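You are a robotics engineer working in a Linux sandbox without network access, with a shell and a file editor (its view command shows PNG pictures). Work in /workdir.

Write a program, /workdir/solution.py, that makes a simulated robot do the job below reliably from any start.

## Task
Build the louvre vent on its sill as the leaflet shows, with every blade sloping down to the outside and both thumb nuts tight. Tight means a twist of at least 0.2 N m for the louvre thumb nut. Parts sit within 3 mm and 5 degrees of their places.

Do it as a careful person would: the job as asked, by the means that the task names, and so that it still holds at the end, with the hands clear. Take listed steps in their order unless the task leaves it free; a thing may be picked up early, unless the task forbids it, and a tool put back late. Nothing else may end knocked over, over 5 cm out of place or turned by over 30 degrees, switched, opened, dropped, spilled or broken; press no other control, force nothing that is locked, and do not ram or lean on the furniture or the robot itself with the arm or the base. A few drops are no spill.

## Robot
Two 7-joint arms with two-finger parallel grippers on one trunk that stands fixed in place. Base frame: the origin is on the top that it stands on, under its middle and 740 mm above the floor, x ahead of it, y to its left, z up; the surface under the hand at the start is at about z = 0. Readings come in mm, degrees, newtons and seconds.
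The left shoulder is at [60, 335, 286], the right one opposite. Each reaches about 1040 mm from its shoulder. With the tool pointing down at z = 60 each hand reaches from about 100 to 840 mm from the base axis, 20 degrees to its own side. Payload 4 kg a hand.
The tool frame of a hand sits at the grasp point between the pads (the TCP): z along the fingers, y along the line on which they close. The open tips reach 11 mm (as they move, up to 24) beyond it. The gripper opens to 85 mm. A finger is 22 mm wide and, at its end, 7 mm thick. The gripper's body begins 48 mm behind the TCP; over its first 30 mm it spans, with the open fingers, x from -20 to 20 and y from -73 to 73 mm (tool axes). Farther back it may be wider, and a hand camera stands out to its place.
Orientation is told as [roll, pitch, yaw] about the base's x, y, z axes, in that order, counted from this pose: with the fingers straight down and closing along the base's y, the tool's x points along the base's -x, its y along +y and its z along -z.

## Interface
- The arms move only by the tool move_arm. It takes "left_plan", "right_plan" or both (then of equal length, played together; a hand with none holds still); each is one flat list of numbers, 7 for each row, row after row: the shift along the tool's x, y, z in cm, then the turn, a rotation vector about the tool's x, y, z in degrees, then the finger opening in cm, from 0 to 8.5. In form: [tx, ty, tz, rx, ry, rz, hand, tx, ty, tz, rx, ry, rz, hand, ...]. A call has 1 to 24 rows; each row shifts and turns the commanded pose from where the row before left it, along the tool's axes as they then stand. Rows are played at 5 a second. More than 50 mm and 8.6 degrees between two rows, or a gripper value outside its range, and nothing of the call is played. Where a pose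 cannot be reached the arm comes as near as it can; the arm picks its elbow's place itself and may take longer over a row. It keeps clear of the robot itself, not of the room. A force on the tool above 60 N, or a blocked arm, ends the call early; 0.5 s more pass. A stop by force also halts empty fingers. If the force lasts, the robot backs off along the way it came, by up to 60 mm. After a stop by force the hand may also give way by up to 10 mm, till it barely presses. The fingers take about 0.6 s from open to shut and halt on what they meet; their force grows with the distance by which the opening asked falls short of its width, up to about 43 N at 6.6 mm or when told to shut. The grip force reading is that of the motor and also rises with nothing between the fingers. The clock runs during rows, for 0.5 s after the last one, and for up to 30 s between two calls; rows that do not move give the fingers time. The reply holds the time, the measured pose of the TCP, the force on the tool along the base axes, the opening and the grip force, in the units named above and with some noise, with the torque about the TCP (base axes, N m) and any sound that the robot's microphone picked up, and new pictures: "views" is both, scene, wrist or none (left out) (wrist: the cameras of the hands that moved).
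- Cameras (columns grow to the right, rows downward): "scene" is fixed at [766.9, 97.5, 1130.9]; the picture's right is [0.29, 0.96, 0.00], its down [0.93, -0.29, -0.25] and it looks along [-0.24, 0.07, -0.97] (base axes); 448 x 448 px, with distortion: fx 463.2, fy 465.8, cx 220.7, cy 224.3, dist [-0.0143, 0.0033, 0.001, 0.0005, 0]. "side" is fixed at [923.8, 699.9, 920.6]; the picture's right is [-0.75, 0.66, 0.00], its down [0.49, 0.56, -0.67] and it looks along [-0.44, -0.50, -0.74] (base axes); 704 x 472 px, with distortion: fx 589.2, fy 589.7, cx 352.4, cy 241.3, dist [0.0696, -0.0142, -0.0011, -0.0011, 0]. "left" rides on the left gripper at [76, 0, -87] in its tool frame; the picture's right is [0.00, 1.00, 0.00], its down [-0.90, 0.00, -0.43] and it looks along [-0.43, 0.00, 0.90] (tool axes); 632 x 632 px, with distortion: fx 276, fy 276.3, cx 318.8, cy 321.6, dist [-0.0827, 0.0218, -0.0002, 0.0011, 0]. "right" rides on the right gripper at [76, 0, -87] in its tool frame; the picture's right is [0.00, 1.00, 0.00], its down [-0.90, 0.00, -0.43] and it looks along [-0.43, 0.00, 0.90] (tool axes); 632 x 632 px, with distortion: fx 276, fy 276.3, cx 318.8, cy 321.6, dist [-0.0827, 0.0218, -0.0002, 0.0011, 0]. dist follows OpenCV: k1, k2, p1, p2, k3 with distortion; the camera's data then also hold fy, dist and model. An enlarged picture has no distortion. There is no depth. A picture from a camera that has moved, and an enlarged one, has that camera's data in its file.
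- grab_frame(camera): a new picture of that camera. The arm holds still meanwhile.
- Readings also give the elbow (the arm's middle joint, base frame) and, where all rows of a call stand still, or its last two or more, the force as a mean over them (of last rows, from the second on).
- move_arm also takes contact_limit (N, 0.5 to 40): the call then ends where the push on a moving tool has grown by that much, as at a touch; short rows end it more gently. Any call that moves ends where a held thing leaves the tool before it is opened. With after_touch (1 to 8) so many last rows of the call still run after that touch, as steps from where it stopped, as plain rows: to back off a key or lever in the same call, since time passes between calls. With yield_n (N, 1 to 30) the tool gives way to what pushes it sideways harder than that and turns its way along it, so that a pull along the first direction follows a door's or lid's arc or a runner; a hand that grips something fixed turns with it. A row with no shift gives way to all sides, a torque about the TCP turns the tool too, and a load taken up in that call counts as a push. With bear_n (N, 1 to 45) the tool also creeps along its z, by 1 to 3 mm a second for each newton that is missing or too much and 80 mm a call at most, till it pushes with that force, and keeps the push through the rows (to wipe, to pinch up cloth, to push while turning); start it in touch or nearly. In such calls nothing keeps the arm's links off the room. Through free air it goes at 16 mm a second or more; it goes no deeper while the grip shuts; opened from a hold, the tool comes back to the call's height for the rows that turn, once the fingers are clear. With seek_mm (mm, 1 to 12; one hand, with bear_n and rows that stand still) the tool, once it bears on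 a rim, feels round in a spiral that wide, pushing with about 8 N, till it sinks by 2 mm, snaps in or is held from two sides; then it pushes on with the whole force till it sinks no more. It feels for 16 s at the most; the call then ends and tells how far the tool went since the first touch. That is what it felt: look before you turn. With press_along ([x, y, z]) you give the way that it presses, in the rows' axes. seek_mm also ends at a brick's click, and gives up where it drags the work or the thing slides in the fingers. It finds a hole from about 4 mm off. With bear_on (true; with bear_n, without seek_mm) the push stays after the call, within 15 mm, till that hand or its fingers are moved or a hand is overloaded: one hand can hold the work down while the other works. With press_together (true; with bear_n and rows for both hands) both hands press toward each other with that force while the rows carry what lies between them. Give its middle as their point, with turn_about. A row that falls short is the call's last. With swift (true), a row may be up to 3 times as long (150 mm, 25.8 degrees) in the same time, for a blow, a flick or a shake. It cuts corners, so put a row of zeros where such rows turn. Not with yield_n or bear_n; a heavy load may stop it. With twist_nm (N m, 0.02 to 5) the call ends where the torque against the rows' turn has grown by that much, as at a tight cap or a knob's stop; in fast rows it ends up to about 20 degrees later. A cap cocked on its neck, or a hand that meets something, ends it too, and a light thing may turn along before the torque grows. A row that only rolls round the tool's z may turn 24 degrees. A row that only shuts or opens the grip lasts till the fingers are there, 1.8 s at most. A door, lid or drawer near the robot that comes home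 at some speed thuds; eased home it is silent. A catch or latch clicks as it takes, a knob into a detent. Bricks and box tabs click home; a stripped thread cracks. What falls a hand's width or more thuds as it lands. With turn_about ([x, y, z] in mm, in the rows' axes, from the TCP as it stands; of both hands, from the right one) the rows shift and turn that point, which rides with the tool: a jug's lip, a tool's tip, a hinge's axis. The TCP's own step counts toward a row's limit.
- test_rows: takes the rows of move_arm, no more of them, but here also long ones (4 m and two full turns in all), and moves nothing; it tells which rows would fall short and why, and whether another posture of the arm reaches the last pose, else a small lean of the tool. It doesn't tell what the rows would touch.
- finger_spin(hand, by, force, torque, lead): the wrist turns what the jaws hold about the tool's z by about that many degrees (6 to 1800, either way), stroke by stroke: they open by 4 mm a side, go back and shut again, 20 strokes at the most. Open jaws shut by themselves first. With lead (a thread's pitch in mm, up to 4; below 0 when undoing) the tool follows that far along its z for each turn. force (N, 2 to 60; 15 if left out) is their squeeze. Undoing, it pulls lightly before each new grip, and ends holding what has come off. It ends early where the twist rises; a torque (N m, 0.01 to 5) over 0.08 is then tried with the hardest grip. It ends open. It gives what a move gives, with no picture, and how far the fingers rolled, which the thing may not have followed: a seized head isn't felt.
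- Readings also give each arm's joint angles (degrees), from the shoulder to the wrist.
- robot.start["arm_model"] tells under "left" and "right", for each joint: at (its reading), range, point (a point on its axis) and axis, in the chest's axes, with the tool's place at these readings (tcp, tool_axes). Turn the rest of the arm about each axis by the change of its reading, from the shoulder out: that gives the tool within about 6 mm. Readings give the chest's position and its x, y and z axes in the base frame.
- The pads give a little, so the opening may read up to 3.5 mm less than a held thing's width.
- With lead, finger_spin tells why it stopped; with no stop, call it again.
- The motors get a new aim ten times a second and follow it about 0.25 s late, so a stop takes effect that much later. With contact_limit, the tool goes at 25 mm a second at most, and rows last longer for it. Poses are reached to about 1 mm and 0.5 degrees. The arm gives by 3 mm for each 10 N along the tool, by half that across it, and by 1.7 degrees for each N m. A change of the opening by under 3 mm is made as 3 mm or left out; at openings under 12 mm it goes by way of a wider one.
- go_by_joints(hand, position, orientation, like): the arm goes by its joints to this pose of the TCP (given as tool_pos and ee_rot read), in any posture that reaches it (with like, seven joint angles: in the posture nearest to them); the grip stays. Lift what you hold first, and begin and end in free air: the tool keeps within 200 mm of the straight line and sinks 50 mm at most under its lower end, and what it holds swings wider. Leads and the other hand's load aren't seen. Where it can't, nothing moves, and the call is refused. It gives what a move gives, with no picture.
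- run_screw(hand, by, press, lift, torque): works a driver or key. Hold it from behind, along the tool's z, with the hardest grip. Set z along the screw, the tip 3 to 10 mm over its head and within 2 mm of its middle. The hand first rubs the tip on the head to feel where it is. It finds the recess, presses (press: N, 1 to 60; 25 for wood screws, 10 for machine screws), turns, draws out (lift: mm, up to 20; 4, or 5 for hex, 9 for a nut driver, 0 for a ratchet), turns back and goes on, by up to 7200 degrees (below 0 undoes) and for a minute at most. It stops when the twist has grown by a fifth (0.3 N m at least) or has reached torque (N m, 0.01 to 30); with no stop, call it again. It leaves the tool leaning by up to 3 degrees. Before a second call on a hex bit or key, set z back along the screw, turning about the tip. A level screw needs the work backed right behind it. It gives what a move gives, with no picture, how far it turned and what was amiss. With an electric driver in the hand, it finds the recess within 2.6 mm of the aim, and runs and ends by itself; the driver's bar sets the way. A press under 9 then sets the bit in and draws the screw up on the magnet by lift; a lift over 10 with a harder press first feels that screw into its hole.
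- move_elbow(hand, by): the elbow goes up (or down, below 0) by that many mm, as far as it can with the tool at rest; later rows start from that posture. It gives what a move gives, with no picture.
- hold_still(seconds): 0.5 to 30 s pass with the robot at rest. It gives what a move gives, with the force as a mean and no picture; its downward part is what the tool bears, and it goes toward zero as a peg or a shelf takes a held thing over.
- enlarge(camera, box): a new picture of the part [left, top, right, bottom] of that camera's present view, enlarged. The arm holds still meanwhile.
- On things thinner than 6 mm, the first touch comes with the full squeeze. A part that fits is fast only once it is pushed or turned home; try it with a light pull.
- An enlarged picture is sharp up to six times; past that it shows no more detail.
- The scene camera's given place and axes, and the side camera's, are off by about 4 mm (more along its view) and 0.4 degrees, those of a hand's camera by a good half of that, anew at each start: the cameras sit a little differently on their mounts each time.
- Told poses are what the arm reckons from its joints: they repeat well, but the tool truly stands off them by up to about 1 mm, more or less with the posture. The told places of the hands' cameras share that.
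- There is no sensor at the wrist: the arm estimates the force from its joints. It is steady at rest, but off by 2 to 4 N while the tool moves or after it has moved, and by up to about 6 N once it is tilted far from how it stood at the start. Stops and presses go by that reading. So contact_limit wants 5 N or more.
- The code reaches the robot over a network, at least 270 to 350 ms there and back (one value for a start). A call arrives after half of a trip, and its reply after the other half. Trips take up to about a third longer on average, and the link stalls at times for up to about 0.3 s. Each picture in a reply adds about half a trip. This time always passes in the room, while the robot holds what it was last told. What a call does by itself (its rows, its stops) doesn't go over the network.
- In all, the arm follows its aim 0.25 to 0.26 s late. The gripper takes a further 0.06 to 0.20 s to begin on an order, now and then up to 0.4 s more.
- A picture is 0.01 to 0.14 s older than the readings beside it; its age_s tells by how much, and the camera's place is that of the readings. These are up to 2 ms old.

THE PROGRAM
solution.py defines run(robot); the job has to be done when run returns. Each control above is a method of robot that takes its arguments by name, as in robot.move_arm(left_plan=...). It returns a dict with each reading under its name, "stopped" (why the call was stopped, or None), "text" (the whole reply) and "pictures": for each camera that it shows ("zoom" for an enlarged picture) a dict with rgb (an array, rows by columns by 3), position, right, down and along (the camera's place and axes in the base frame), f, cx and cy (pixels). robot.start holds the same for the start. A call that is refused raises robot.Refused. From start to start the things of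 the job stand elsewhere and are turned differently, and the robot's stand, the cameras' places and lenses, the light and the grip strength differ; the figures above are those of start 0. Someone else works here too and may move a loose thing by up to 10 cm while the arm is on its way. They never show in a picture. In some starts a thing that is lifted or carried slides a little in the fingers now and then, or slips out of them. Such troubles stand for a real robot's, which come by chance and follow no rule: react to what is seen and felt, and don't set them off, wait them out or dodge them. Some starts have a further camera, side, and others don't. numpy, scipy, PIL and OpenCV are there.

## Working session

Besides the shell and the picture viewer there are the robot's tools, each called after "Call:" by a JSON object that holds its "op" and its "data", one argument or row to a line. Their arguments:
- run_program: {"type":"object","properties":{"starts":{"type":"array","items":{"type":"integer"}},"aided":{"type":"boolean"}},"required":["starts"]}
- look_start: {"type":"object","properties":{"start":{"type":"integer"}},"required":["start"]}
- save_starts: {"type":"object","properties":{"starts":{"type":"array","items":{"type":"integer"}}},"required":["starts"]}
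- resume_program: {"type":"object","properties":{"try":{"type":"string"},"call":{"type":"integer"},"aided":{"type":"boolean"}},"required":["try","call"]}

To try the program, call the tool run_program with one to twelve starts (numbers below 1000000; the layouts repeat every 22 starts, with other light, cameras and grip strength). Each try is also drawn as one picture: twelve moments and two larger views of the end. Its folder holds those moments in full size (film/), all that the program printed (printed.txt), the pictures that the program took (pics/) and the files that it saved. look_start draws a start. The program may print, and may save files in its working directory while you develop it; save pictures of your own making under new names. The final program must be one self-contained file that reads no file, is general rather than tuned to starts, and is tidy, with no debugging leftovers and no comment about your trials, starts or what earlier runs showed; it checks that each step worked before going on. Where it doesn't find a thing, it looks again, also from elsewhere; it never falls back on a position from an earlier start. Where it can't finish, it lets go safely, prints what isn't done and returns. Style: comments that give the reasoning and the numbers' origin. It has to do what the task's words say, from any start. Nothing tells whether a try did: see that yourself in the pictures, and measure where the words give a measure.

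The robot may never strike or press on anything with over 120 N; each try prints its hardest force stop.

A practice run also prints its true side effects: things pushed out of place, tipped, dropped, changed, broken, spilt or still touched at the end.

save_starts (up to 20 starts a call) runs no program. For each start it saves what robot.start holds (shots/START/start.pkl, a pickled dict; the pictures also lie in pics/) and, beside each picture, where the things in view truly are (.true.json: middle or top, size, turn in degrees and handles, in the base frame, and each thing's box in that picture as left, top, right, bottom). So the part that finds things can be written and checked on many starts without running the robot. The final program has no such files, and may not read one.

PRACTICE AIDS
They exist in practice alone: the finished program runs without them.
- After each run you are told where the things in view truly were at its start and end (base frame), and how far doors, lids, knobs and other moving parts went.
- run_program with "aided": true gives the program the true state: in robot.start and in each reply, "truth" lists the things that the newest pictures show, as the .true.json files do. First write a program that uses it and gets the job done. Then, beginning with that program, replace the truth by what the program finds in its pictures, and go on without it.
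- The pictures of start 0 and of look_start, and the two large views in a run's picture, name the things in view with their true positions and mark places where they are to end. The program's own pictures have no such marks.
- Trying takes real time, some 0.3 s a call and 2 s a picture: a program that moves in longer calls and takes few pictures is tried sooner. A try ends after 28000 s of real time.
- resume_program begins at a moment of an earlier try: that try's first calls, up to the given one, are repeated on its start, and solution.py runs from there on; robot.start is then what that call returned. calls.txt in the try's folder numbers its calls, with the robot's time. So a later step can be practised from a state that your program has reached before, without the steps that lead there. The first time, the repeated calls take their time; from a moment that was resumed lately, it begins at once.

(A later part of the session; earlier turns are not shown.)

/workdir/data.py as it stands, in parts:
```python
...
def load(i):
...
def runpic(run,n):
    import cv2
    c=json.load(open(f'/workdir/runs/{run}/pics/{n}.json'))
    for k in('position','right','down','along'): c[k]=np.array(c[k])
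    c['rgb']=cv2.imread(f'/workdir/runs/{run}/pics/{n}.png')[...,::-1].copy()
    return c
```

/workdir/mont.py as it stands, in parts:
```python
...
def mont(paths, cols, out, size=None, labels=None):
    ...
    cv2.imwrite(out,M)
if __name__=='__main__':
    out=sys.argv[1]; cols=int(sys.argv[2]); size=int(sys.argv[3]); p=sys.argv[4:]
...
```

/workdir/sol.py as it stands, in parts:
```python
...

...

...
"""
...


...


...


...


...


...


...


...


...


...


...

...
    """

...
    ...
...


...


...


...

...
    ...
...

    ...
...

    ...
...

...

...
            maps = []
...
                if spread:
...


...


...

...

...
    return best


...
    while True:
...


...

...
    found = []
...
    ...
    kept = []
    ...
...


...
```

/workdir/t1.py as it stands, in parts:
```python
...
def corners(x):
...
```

```bash
cd /workdir; mkdir -p src; cat > src/a_base.py <<'EOF'
"""Builds the louvre vent as its leaflet shows.

Order: four times a pair of holders and a blade, then the two jamb channels, the head and the
two thumb nuts.  Every part is found by fitting its edges to hand-camera pictures, looked at
again just before it is gripped, measured in the fingers, set down by touch and checked by eye.

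Lengths are mm, angles degrees, forces N.  Poses are 4 x 4 matrices in the robot's base frame.
The sill's own frame: x runs from the black holders' post to the grey holders' post, y points
to the inside (away from the OUTSIDE label), z is up and starts on the table.
"""
import itertools

import cv2
import numpy as np
from scipy import ndimage
from scipy.spatial import ConvexHull
from scipy.spatial.transform import Rotation

X, Y, Z = np.eye(3)
DOWN = np.diag([-1.0, 1.0, -1.0])   # the tool's axes when its orientation reads [0, 0, 0]


class Trouble(Exception):
    """A step did not work; the text says what was seen or felt."""


# ------------------------------------------------------------------------------------ geometry

def unit(v):
    v = np.asarray(v, float)
    return v / np.linalg.norm(v, axis=-1, keepdims=True)


def pose(position=(0, 0, 0), axes=None):
    T = np.eye(4)
    T[:3, 3] = position
    if axes is not None:
        T[:3, :3] = axes
    return T


def shift(x=0.0, y=0.0, z=0.0):
    return pose((x, y, z))


def turn(axis, degrees):
    return pose(axes=Rotation.from_rotvec(np.asarray(axis) * degrees, degrees=True).as_matrix())


def twist(six):
    """The small motion with this shift and rotation vector."""
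    return pose(six[:3], Rotation.from_rotvec(six[3:], degrees=True).as_matrix())


def inverse(T):
    return pose(-T[:3, :3].T @ T[:3, 3], T[:3, :3].T)


def carry(T, points):
    return np.asarray(points) @ T[:3, :3].T + T[:3, 3]


def apart(A, B):
    """Shift and rotation vector that lead from pose A to pose B, in A's axes."""
    D = inverse(A) @ B
    return np.r_[D[:3, 3], Rotation.from_matrix(D[:3, :3]).as_rotvec(degrees=True)]


def between(A, B, share):
    return A @ twist(apart(A, B) * share)


def distance(A, B):
    return float(np.linalg.norm(A[:3, 3] - B[:3, 3]))


def angle(A, B):
    return float(np.linalg.norm(apart(A, B)[3:]))


def ramp(value, low, high):
    return np.clip((value - low) / (high - low), 0, 1)


def box(x, y, z, T=np.eye(4)):
    """A box between these limits as 15 numbers: middle, half sizes, axes."""
    limits = np.sort(np.array([x, y, z], float), axis=1)
    return np.r_[carry(T, limits.mean(1)), (limits[:, 1] - limits[:, 0]) / 2, T[:3, :3].ravel()]


def move_boxes(T, boxes):
    """Boxes (k, 15) carried by one pose, or by n poses to give (n, k, 15)."""
    R, t = T[..., None, :3, :3], T[..., None, :3, 3]
    middle = (R @ boxes[:, :3, None])[..., 0] + t
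    axes = R @ boxes[:, 6:].reshape(-1, 3, 3)
    return np.concatenate([middle, np.broadcast_to(boxes[:, 3:6], middle.shape),
                           axes.reshape(middle.shape[:-1] + (9,))], -1)


def box_corners(b):
    signs = np.array(list(itertools.product((-1, 1), repeat=3)))
    return (signs * b[3:6]) @ b[6:].reshape(3, 3).T + b[:3]


def box_planes(b):
    normals = np.r_[b[6:].reshape(3, 3).T, -b[6:].reshape(3, 3).T]
    return np.c_[normals, -normals @ b[:3] - np.tile(b[3:6], 2)]


def point_gaps(points, boxes):
    """Distances (n, k) from points to boxes."""
    local = np.einsum('nki,kij->nkj', points[:, None] - boxes[:, :3], boxes[:, 6:].reshape(-1, 3, 3))
    return np.linalg.norm(np.maximum(np.abs(local) - boxes[:, 3:6], 0), axis=-1)


def box_gaps(a, b):
    """Gaps between boxes, pair by pair: the widest along the 15 axes that can separate them."""
    Ra, Rb = a[:, 6:].reshape(-1, 3, 3).swapaxes(1, 2), b[:, 6:].reshape(-1, 3, 3).swapaxes(1, 2)
    crossed = np.cross(Ra[:, :, None], Rb[:, None]).reshape(-1, 9, 3)
    size = np.linalg.norm(crossed, axis=-1, keepdims=True)
    axes = np.concatenate([Ra, Rb, crossed / np.maximum(size, 1e-3)], 1)
    gap = np.abs(axes @ (b[:, :3] - a[:, :3])[..., None])
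    gap -= np.abs(axes @ Ra.swapaxes(1, 2)) @ a[:, 3:6, None] + np.abs(axes @ Rb.swapaxes(1, 2)) @ b[:, 3:6, None]
    gap[:, 6:][size < 1e-3] = -np.inf
    return gap[..., 0].max(1)


def blocked(points, eye, solids):
    """Which points have one of these convex solids (arrays of planes) between them and the eye."""
    hidden = np.zeros(len(points), bool)
    for planes in solids:
        height = points @ planes[:, :3].T + planes[:, 3] + 0.1
        slope = (eye - points) @ planes[:, :3].T
        share = -height / np.where(np.abs(slope) < 1e-9, 1e-9, slope)
        enter = np.where(slope < 0, share, 0).max(1).clip(0)
        hidden |= enter < np.where(slope >= 0, share, 1).min(1).clip(None, 1)
    return hidden


EOF
cat > src/b_shapes.py <<'EOF'
# --------------------------------------------------------------------------------------- parts
# All sizes were triangulated from enlarged hand-camera pictures of the parts.

SILL_TOP = 20.0
POST_X = 112.5          # the posts stand this far either side of the sill's middle
POST_TOP = 179.5
STUD_TOP = 198.0
PITCH = 40.0            # a holder's height
FRAME_TOP = SILL_TOP + 4 * PITCH
RACK_FLOOR = 8.0        # the blades' lower edges in their rack


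def prism(axis, low, high, outline):
    """Corners of a convex outline, given in the other two axes, drawn out along an axis."""
    return np.array([np.insert(np.array(p, float), axis, end) for end in (low, high) for p in outline])


def block(x, y, z):
    return box_corners(box(x, y, z))


def circle(radius, x=0.0, y=0.0, sides=16):
    a = np.arange(sides) * 2 * np.pi / sides
    return np.c_[x + radius * np.cos(a), y + radius * np.sin(a)]


def drawn(outline, z, up=1):
    """A closed line on a level face: the rim of a hole, say."""
    return np.c_[outline, np.full(len(outline), z)], up * Z


class Shape:
    """A part as convex solids, with the edges that a camera can see on it.

    points, tangents: samples of the edges; faces: the normals of the two faces at each;
    inside: points well within the outline from any side; boxes: what the planner keeps clear of.
    """

    def __init__(self, colour, solids, rims, boxes, spacing, half_turn=False):
        self.colour, self.half_turn = colour, half_turn
        self.boxes = np.array(boxes)
        self.corners = np.concatenate(solids)
        self.middle = (self.corners.min(0) + self.corners.max(0)) / 2
        self.radius = np.linalg.norm(self.corners - self.middle, axis=1).max()
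        hulls = [ConvexHull(s) for s in solids]
        self.solids = [np.unique(h.equations.round(6), axis=0) for h in hulls]
        edges = []
        for k, hull in enumerate(hulls):
            for i, j in zip(*np.nonzero(hull.neighbors > np.arange(len(hull.neighbors))[:, None])):
                normals = hull.equations[[i, hull.neighbors[i, j]], :3]
                if normals[0] @ normals[1] < 0.999:
                    edges.append((*hull.points[np.delete(hull.simplices[i], j)], normals, k))
        for line, normal in rims:
            edges += [(a, b, np.array([normal, normal]), -1) for a, b in zip(line, np.roll(line, 1, 0))]
        samples = []
        for a, b, normals, owner in edges:
            n = max(1, round(np.linalg.norm(b - a) / spacing))
            for p in a + (b - a) * (np.arange(n)[:, None] + 0.5) / n:
                # Where two solids meet there is a seam, not an edge.
                if owner < 0 or not any(k != owner and (s[:, :3] @ p + s[:, 3]).max() < 0.05
                                        for k, s in enumerate(self.solids)):
                    samples.append((p, unit(b - a), normals, owner < 0, np.linalg.norm(b - a) / n))
        self.points, self.tangents, self.faces, self.rim, self.length = map(np.array, zip(*samples))
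        self.sharp = self.rim | ((self.faces[:, 0] * self.faces[:, 1]).sum(1) < 0.76)
        random = np.random.default_rng(0)
        cloud = random.uniform(self.corners.min(0), self.corners.max(0), (4000, 3))
        within = np.any([(cloud @ s[:, :3].T + s[:, 3]).max(1) < 0 for s in self.solids], 0)
        self.inside = cloud[within][:48]

    def edges_seen(self, T, eye, others=()):
        """Indices of the edge samples that show from the eye, and which of them are outline."""
        local = carry(inverse(T), eye)
        facing = (self.faces * unit(local - self.points)[:, None]).sum(-1) > 0.02
        outline = facing[:, 0] != facing[:, 1]
        index = np.nonzero(outline | (self.sharp & facing[:, 0]))[0]
        index = index[~blocked(self.points[index], local, self.solids)]
        index = index[~blocked(carry(T, self.points[index]), eye, others)]
        return index, outline[index]


def holder_shape(side, colour):
    """Origin: the foot of the bore.  The ledge faces -side * x and falls toward -y at 45 degrees."""
    ledge = (-21 * side, -10 * side)
    solids = [prism(1, -20, 20, [(x * side, z) for x, z in ((-10, 0), (10, 0), (10, 40), (-8, 40), (-10, 37))]),
              prism(0, *ledge, [(-14, 0), (20, 0), (20, 34), (16, 34), (-14, 4)]),
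              prism(0, *ledge, [(-20, 0), (-14, 0), (-14, 4), (-20, 10)])]
    bore = [(-4.3, -9.3), (4.3, -9.3), (4.3, 9.3), (-4.3, 9.3)]
    return Shape(colour, solids, [drawn(bore, 40), drawn(bore, 0, -1)],
                 [box((-10, 10), (-20, 20), (0, 40)), box(ledge, (-20, 20), (0, 34))], 2.5)


def sill_shape():
    end = POST_X + 28
    solids = [prism(0, -end, end, [(28, 0), (28, SILL_TOP), (-25, SILL_TOP), (-34, 14), (-34, 0)])]
    boxes, rims = [box((-end - 16, end + 16), (-50, 44), (0, 12)), box((-end, end), (-34, 28), (0, SILL_TOP))], []
    for s in (-1, 1):
        x = s * POST_X
        solids.append(prism(0, x - 4, x + 4, [(-9, SILL_TOP), (9, SILL_TOP), (9, POST_TOP - 4), (6.5, POST_TOP),
                                              (-6.5, POST_TOP), (-9, POST_TOP - 4)]))
        solids.append(np.r_[prism(2, POST_TOP, STUD_TOP - 1, circle(3, x)), drawn(circle(2, x), STUD_TOP)[0]])
        boxes += [box((x - 4, x + 4), (-9, 9), (0, POST_TOP)), box((x - 3, x + 3), (-3, 3), (0, STUD_TOP))]
        # The wooden stops at the corners, each with a hexagon screw.
        for y, t in ((28.2, 1), (-34.2, -1)):
            solids.append(block((s * (end - 22), s * (end + 0.2)), (y, y + 16 * t), (0, 10)))
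            solids.append(block((s * (end + 0.2), s * (end + 16.2)), (y - 10 * t, y + 16 * t), (0, 10)))
            rims.append(drawn(circle(2.7, s * (end + 8.2), y + 8 * t, 6), 12))
    return Shape('green', solids, rims, boxes, 4.0)


def channel_shape():
    """Origin: the middle of its foot.  It is open toward +x; the flanges' ends are chamfered."""
    solids = [block((-16, -14), (-22.5, 22.5), (0, 160))]
    solids += [prism(2, 0, 160, [(x, s * y) for x, y in ((-14, 20.5), (13, 20.5), (16, 22), (16, 22.5), (-14, 22.5))])
               for s in (-1, 1)]
    return Shape('green', solids, [], [box((-16, 16), (-22.5, 22.5), (0, 160))], 4.0)


# The leaflet is an A3 board that leans back by 30 degrees; its origin is the middle of its foot.
LEAN_BACK = turn(X, -30)
SHAPES = {
    'grey holder': holder_shape(1, 'grey'),
    'black holder': holder_shape(-1, 'black'),
    'sill': sill_shape(),
    'channel': channel_shape(),
    'blade': Shape('cream', [block((-101, 101), (-2, 2), (0, 45))], [],
                   [box((-101, 101), (-2, 2), (0, 45))], 3.0, half_turn=True),
    'head': Shape('green', [block((-128.5, 128.5), (-26, 26), (0, 12))],
                  [drawn(circle(3.8, s * POST_X, 0, 12), 12) for s in (-1, 1)],
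                  [box((-128.5, 128.5), (-26, 26), (0, 12))], 4.0, half_turn=True),
    'nut': Shape('brass', [np.r_[prism(2, 6, 15.2, circle(13.1, sides=24)), drawn(circle(12.4, sides=24), 16)[0]]],
                 [drawn(circle(3.25, sides=12), 16)], [box((-13, 13), (-13, 13), (0, 16))], 3.0, half_turn=True),
    'leaflet': Shape('paper', [carry(LEAN_BACK, block((-210, 210), (0, 2), (1, 302)))], [],
                     [box((-212, 212), (-2, 6), (0, 304), LEAN_BACK), box((-212, 212), (80, 190), (0, 130))], 12.0),
}


EOF
cat > src/c_vision.py <<'EOF'
# -------------------------------------------------------------------------------------- vision

BINS = 8    # edge directions told apart in the search


class Picture:
    """One picture with its camera.  Work is done on the logarithm of the colours, so that an
    edge or a hue counts the same in shade as in light."""

    def __init__(self, data, wood=None, fix=np.eye(4)):
        self.told = pose(data['position'], Rotation.from_matrix(
            np.array([data['right'], data['down'], data['along']]).T).as_matrix())
        self.focal = np.array([data['f'], data.get('fy', data['f'])])
        self.centre = np.array([data['cx'], data['cy']])
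        self.dist = data.get('dist')
        self.rgb = np.asarray(data['rgb'], np.float32)
        self.size = np.array(self.rgb.shape[1::-1])
        self.free = np.ones(self.rgb.shape[:2], np.uint8)   # 0 where the robot is in the way
        self.cache = {}
        self.set_fix(fix)
        self.wood = self.table_colour(wood)

    def set_fix(self, fix):
        self.frame = self.told @ fix
        self.eye = self.frame[:3, 3]

    def project(self, points, frame=None):
        frame = self.frame if frame is None else frame
        local = (points - frame[:3, 3]) @ frame[:3, :3]
        xy = np.clip(local[..., :2] / np.maximum(local[..., 2:], 1.0), -2, 2)
        if self.dist is not None:
            k1, k2, p1, p2, k3 = self.dist
            x, y = xy[..., 0], xy[..., 1]
            r = x * x + y * y
            grow = 1 + r * (k1 + r * (k2 + r * k3))
            xy = np.stack([x * grow + 2 * p1 * x * y + p2 * (r + 2 * x * x),
                           y * grow + p1 * (r + 2 * y * y) + 2 * p2 * x * y], -1)
        return xy * self.focal + self.centre

    def scale(self, point):
        """Pixels per mm at a point."""
        return self.focal[0] / max((point - self.eye) @ self.frame[:3, 2], 30.0)

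    def sample(self, image, uv, smooth=True):
        maps = np.ascontiguousarray(uv, np.float32).reshape(-1, uv.shape[-2], 2)
        out = cv2.remap(image, maps, None, cv2.INTER_LINEAR if smooth else cv2.INTER_NEAREST)
        return out.reshape(uv.shape[:-1] + image.shape[2:])

    def shows(self, points):
        uv = self.project(points)
        return (self.sample(self.free, uv, False) > 0) & ((uv > 3) & (uv < self.size - 4)).all(-1)

    def cover(self, corners):
        """Marks the outline of something that hides what lies behind it."""
        if ((corners - self.eye) @ self.frame[:3, 2]).max() > 0:
            cv2.fillConvexPoly(self.free, cv2.convexHull(self.project(corners).astype(np.int32)), 0)

    def log(self, blur):
        if ('log', blur) not in self.cache:
            # The offset of 10 grey levels keeps the grain of black areas from counting as edges.
            self.cache['log', blur] = np.log(cv2.GaussianBlur(self.rgb, (0, 0), blur) + 10)
        return self.cache['log', blur]

    def table_colour(self, known):
        """The table's colour, against which all others are told: the warmest third of what lies
        in front of the robot, or what matches the hue that this camera is known to give it."""
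        log = self.log(1.0)
        if known is None:
            grid = np.stack(np.meshgrid(np.arange(60, 620, 6.0), np.arange(-350, 400, 6.0), [0.0]), -1).reshape(-1, 3)
            colours = self.sample(log, self.project(grid))[self.shows(grid)]
            colours = colours if len(colours) > 200 else log[::6, ::6].reshape(-1, 3)
            warmth = colours @ [2, -1, -1]
            return np.median(colours[warmth >= np.percentile(warmth, 65)], 0)
        colours = log[::6, ::6].reshape(-1, 3) - known
        alike = np.abs(colours - colours[:, 1:2]).max(1) < 0.08
        return known + (np.median(colours[alike, 1]) if alike.sum() > 300 else 0)

    def paint(self, colour):
        """How much each pixel looks like this colour, 0 to 1.  Against the table, the parts'
        red/green and blue/green ratios measure (logarithms): green -0.7, 0.1; holders -0.17, 0.4;
        blades -0.1, 0.2; brass 0, -0.4."""
        if colour not in self.cache:
            d = self.log(1.0) - self.wood.astype(np.float32)
            light, red, blue = d[..., 1], d[..., 0] - d[..., 1], d[..., 2] - d[..., 1]
            plain = ramp(red, -0.45, -0.3)
            self.cache[colour] = {
                'green': lambda: ramp(-red - 0.4 * blue, 0.1, 0.28),
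                'black': lambda: plain * ramp(blue, 0.1, 0.24) * ramp(-light, 0.15, 0.55),
                'grey': lambda: plain * ramp(blue, 0.12, 0.26) * ramp(light, -1.1, -0.7),
                'cream': lambda: plain * ramp(blue - red, 0.08, 0.2) * ramp(-blue, -0.42, -0.32) * ramp(light, -0.6, 0.1),
                'paper': lambda: ramp(blue - red, 0.1, 0.22) * ramp(blue, 0.03, 0.12) * ramp(red, -0.3, -0.2),
                'brass': lambda: np.maximum(ramp(-blue, 0.08, 0.25), ramp(light, 0.45, 0.7)) * plain,
            }[colour]().astype(np.float32)
        return self.cache[colour]

    def evidence(self, tolerance):
        """For each edge direction, how surely there is such an edge within this many pixels."""
        step = max(1, int(tolerance / 1.5))
        spread = int(round(tolerance / step))
        if (step, spread) not in self.cache:
            log = np.ascontiguousarray(self.log(max(0.8, 0.5 * step))[::step, ::step])
            gx, gy = cv2.Sobel(log, -1, 1, 0, scale=0.25), cv2.Sobel(log, -1, 0, 1, scale=0.25)
            xx, xy, yy = (gx * gx).mean(2), (gx * gy).mean(2), (gy * gy).mean(2)
            maps = []
            for a in np.arange(BINS) * np.pi / BINS:
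                c, s = np.float32(np.cos(a)), np.float32(np.sin(a))
                across = np.maximum(c * c * xx + 2 * c * s * xy + s * s * yy, 0)
                edge = np.maximum(np.sqrt(across) - 1.5 * np.sqrt(np.maximum(xx + yy - across, 0)) - 0.015, 0)
                edge = edge / (edge + 0.07)
                if spread:
                    wide = cv2.dilate(edge, cv2.getStructuringElement(cv2.MORPH_ELLIPSE, (2 * spread + 1,) * 2))
                    edge = 0.7 * wide + 0.3 * cv2.blur(edge, (3, 3))
                maps.append(edge)
            self.cache[step, spread] = np.array(maps)
        return self.cache[step, spread], step


def edge_samples(picture, shape, T, others=(), most=None):
    """The shape's visible edge samples: points, pixels, normals in the picture (pointing out of
    the shape where they are outline), whether they are outline, and their indices."""
    index, outline = shape.edges_seen(T, picture.eye, others)
    if most and len(index) > most:
        keep = np.linspace(0, len(index) - 1, most).astype(int)
        index, outline = index[keep], outline[keep]
    points = carry(T, shape.points[index])
    uv = picture.project(points)
    along = picture.project(points + 0.2 * shape.tangents[index] @ T[:3, :3].T) - uv
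    normals = along[:, ::-1] * [1, -1] / np.maximum(np.linalg.norm(along, axis=1, keepdims=True), 1e-9)
    out = picture.project(points + 0.2 * shape.faces[index].sum(1) @ T[:3, :3].T) - uv
    normals[(normals * out).sum(1) < 0] *= -1
    return points, uv, normals, outline, index


def match(picture, shape, T, shifts, tolerance, others=()):
    """How well the shape fits the picture, 0 to 1, for each of these shifts (n, 3) of its pose.

    Edges count most; its colour has to fill the outline and to end there.  What is hidden or
    outside the picture counts as a poor match, so that a clear view wins over a doubtful one."""
    points, uv, normals, outline, index = edge_samples(picture, shape, T, others, 160)
    if len(points) < 12:
        return np.zeros(len(shifts))
    scale = picture.scale(points.mean(0))
    maps, step = picture.evidence(tolerance * scale)

    def shifted(points, uv):
        rates = np.stack([picture.project(points + e) - uv for e in np.eye(3)], 1)
        return (uv[:, None] + shifts @ rates).astype(np.float32)

    def mean(values, uv, weights, unknown):
        seen = picture.sample(picture.free, uv, False)
        return weights @ np.where(seen, values, unknown) / max(weights.sum(), 1e-9)

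    at = shifted(points, uv)
    bins = np.round(np.arctan2(normals[:, 1], normals[:, 0]) * BINS / np.pi).astype(int) % BINS
    cell = np.clip(np.rint(at / step).astype(np.int32), 0, np.array(maps.shape[:0:-1]) - 1)
    weights = shape.length[index] * np.where(shape.rim[index], 1.5, np.where(outline, 1.0, 0.6))
    edges = mean(maps[bins[:, None], cell[..., 1], cell[..., 0]], at, weights, 0.3)
    paint = picture.paint(shape.colour)
    body = carry(T, shape.inside)
    body = body[~blocked(body, picture.eye, others)]
    fill = beyond = 0.5
    if len(body):
        within = shifted(body, picture.project(body))
        fill = mean(picture.sample(paint, within), within, np.ones(len(body)), 0.4)
    if outline.any():
        past = at[outline] + (normals[outline] * (2 + 2 * tolerance * scale))[:, None].astype(np.float32)
        beyond = mean(picture.sample(paint, past), past, np.ones(len(past)), 0.5)
    return edges * (0.35 + 0.65 * fill) * (1 - 0.3 * beyond)


def search(pictures, shape, T, axis, turns, plane, reach, step, others=()):
    """The best match among turns about an axis through the shape's middle and shifts of up to
    reach along the two directions of a plane.  Gives the score and the pose."""
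    steps = np.arange(-round(reach / step), round(reach / step) + 1) * step
    shifts = np.array(list(itertools.product(steps, steps))) @ np.array(plane)
    middle = pose(carry(T, shape.middle))
    best = (-1.0, T)
    for degrees in turns:
        turned = middle @ turn(axis, degrees) @ inverse(middle) @ T
        scores = np.mean([match(p, shape, turned, shifts, 0.7 * step, others) for p in pictures], 0)
        if scores.max() > best[0]:
            best = (float(scores.max()), pose(shifts[scores.argmax()]) @ turned)
    return best


def home_in(pictures, shape, T, axis, plane, reach, swing, others=(), finest=0.6):
    """search in ever finer steps, from a pose that is right within reach and swing."""
    middle = carry(T, shape.middle)
    finest = max(finest, 0.7 / max(p.scale(middle) for p in pictures))
    arm = np.linalg.norm(np.cross(carry(T, shape.corners) - middle, axis), axis=1).max()
    step = max(reach / 6, finest)
    while True:
        degrees = np.degrees(1.6 * step / arm)
        n = int(np.ceil(swing / degrees))
        turns = np.arange(-n, n + 1) * swing / max(n, 1)
        score, T = search(pictures, shape, T, axis, turns, plane, reach, step, others)
        if step <= finest:
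            return score, T
        reach, swing, step = 1.5 * step, min(swing, 1.2 * degrees), max(step / 2.5, finest)


def proposals(picture, shape, rest, middle, reach, count):
    """Poses on the table, within reach of middle, where the shape's colour fills its outline.

    The picture is laid out on level planes, where moving the shape only shifts its points."""
    cell = 4.0 if shape.radius < 100 else 7.0
    pad = int(shape.radius / cell) + 6
    n = int(reach / cell)
    steps = np.arange(-n - pad, n + pad + 1) * cell
    grid = np.stack(np.meshgrid(middle[0] + steps, middle[1] + steps, indexing='ij'), -1)
    inside = carry(rest, shape.inside)
    flat = carry(rest, shape.corners)
    top = flat[flat[:, 2] > flat[:, 2].max() - 8] if shape.colour == 'paper' else flat
    low, high = top.min(0) - 9, top.max(0) + 9
    around = [(x, y, flat[:, 2].max()) for s in np.linspace(0, 1, 5) for x, y in (
        (low[0] + s * (high[0] - low[0]), low[1]), (low[0] + s * (high[0] - low[0]), high[1]),
        (low[0], low[1] + s * (high[1] - low[1])), (high[0], low[1] + s * (high[1] - low[1])))]
    points = np.r_[inside, around]
    weights = np.r_[np.full(len(inside), 1 / len(inside)), np.full(len(around), -0.7 / len(around))]
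    rise = max(8.0, np.ptp(points[:, 2]) / 8)
    levels = np.round(points[:, 2] / rise).astype(int)
    planes = {}
    for level in set(levels):
        uv = picture.project(np.dstack([grid, np.full(grid.shape[:2], level * rise)]))
        seen = picture.sample(picture.free, uv, False)
        planes[level] = cv2.blur(np.where(seen, picture.sample(picture.paint(shape.colour), uv), np.float32(0.2)), (2, 2))
    yaws = np.arange(0, 180 if shape.half_turn else 360, 30 if shape.radius < 40 else 15 if shape.radius < 100 else 6)
    scores = np.zeros((len(yaws), 2 * n + 1, 2 * n + 1), np.float32)
    for score, yaw in zip(scores, yaws):
        cells = np.round(carry(turn(Z, yaw), points)[:, :2] / cell).astype(int).clip(-pad, pad) + pad
        for (i, j), level, weight in zip(cells, levels, weights):
            score += np.float32(weight) * planes[level][i:i + 2 * n + 1, j:j + 2 * n + 1]
    best = scores.max(0)
    peaks = np.argwhere((best >= ndimage.maximum_filter(best, 5)) & (best > 0.15))
    peaks = sorted(peaks, key=lambda p: -best[tuple(p)])[:count]
    return [shift(*grid[i + pad, j + pad]) @ turn(Z, yaws[scores[:, i, j].argmax()]) @ rest for i, j in peaks]


def detect(picture, kind, middle, reach, count, rest=np.eye(4), others=()):
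    """Up to count (score, pose) of a kind of thing that rests on the table, the best first."""
    shape = SHAPES[kind]
    found = []
    for T in proposals(picture, shape, rest, middle, reach, 2 * count + 4):
        swing = 0 if kind == 'nut' else 180 if shape.radius < 100 else 8
        span = 12 if shape.radius < 100 else 24
        flips = (0, 180) if kind == 'sill' else (0,)
        found += [home_in([picture], shape, T @ turn(Z, flip), Z, (X, Y), span, swing, others, 1.0) for flip in flips]
    kept = []
    for score, T in sorted(found, key=lambda f: -f[0]):
        if not any(overlap(kind, T, kind, other) for _, other in kept):
            kept.append((score, T))
    return kept[:count]


def overlap(kind_a, A, kind_b, B):
    a, b = move_boxes(A, SHAPES[kind_a].boxes), move_boxes(B, SHAPES[kind_b].boxes)
    margin = 12 if kind_a == kind_b == 'blade' else -3
    return box_gaps(np.repeat(a, len(b), 0), np.tile(b, (len(a), 1))).min() < margin


EOF
cat > build.sh <<'EOF'
cd /workdir; cat src/*.py > sol.py
EOF
sh build.sh
cat > t4.py <<'EOF'
import sys,time
from data import *; from sol import *
from mont import mont
def draw(im,pic,kind,T,col=(0,0,255),s=1):
    _,uv,_,_,_=edge_samples(pic,SHAPES[kind],T)
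    for u,v in uv: cv2.circle(im,(int(round((u+.5)*s-.5)),int(round((v+.5)*s-.5))),0 if s<2 else 1,col,-1)
if __name__=='__main__':
  ims=[]
  for i,cam in((0,'left'),(1,'left'),(6,'left'),(9,'right')):
    s,Tr=load(i); p=Picture(s['pictures'][cam]); p.free[440:]=0
    im=cv2.resize(s['pictures'][cam]['rgb'][:440,:,::-1],None,fx=1.5,fy=1.5,interpolation=cv2.INTER_CUBIC)
    for kind,n in(('sill',1),('leaflet',1),('head',1),('channel',2),('blade',4),('grey holder',4),('black holder',4),('nut',2)):
        t=time.time(); f=detect(p,kind,(380,50),560,n+1,shift(z=8) if kind=='blade' else np.eye(4))
        out=[]
        for sc,T in f:
            c=carry(T,SHAPES[kind].middle); e=min([np.linalg.norm(c[:2]-t_['centre'][:2]) for t_ in Tr if kind.split()[-1] in t_['name']]+[999])
            out.append(f'{sc:.2f}/{e:.0f}')
        print(i,kind,out,round(time.time()-t,1))
        for sc,T in f[:n]: draw(im,p,kind,T,s=1.5,col=(0,0,255) if sc>.35 else (255,0,0))
    ims.append(im)
  mont(ims,2,'v/a.png')
EOF
python3 t4.py
```

```text
0 sill ['0.48/999'] 1.3
0 leaflet ['0.31/999', '0.25/999'] 0.3
0 head ['0.65/1', '0.35/349'] 0.3
0 channel ['0.72/4', '0.71/3', '0.23/124'] 1.1
0 blade ['0.64/6', '0.37/185', '0.29/254', '0.15/240', '0.12/116'] 0.4
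0 grey holder ['0.60/2', '0.59/3', '0.57/2', '0.37/216', '0.37/147'] 1.3
0 black holder ['0.70/5', '0.68/6', '0.64/4', '0.64/5', '0.32/202'] 1.3
0 nut ['0.67/4', '0.34/236', '0.25/285'] 0.0
1 sill ['0.37/999', '0.13/999'] 1.4
1 leaflet ['0.25/999'] 0.3
1 head ['0.36/388', '0.22/569'] 0.2
1 channel ['0.18/559', '0.16/145', '0.14/188'] 1.2
1 blade ['0.37/64', '0.20/261', '0.12/59', '0.11/176', '0.10/224'] 0.4
1 grey holder ['0.57/4', '0.36/469', '0.32/149', '0.25/467', '0.24/29'] 1.4
1 black holder ['0.69/3', '0.65/3', '0.64/3', '0.64/4', '0.27/204'] 1.4
1 nut ['0.43/4', '0.27/210', '0.11/220'] 0.0
6 sill ['0.22/999', '0.21/999'] 1.5
6 leaflet ['0.19/999', '0.16/999'] 0.3
6 head ['0.67/1', '0.36/381'] 0.2
6 channel ['0.65/1', '0.17/407', '0.16/426'] 1.2
6 blade ['0.86/1', '0.83/2', '0.38/277', '0.30/187', '0.19/386'] 0.4
6 grey holder ['0.61/0', '0.54/3', '0.51/1', '0.46/1', '0.44/375'] 1.3
6 black holder ['0.70/2', '0.41/3', '0.30/367', '0.29/396', '0.29/512'] 1.3
6 nut ['0.22/669', '0.21/969', '0.19/876'] 0.0
9 sill ['0.46/999', '0.22/999'] 1.3
9 leaflet ['0.39/999'] 0.3
9 head ['0.40/379', '0.30/666'] 0.2
9 channel ['0.72/1', '0.38/43', '0.22/200'] 1.1
9 blade ['0.54/0', '0.43/200', '0.35/7', '0.28/326'] 0.4
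9 grey holder ['0.44/21', '0.38/86', '0.27/74', '0.27/363', '0.26/243'] 1.3
9 black holder ['0.71/1', '0.63/2', '0.56/2', '0.27/149', '0.24/208'] 1.3
9 nut ['0.49/1', '0.30/126', '0.19/426'] 0.0
```

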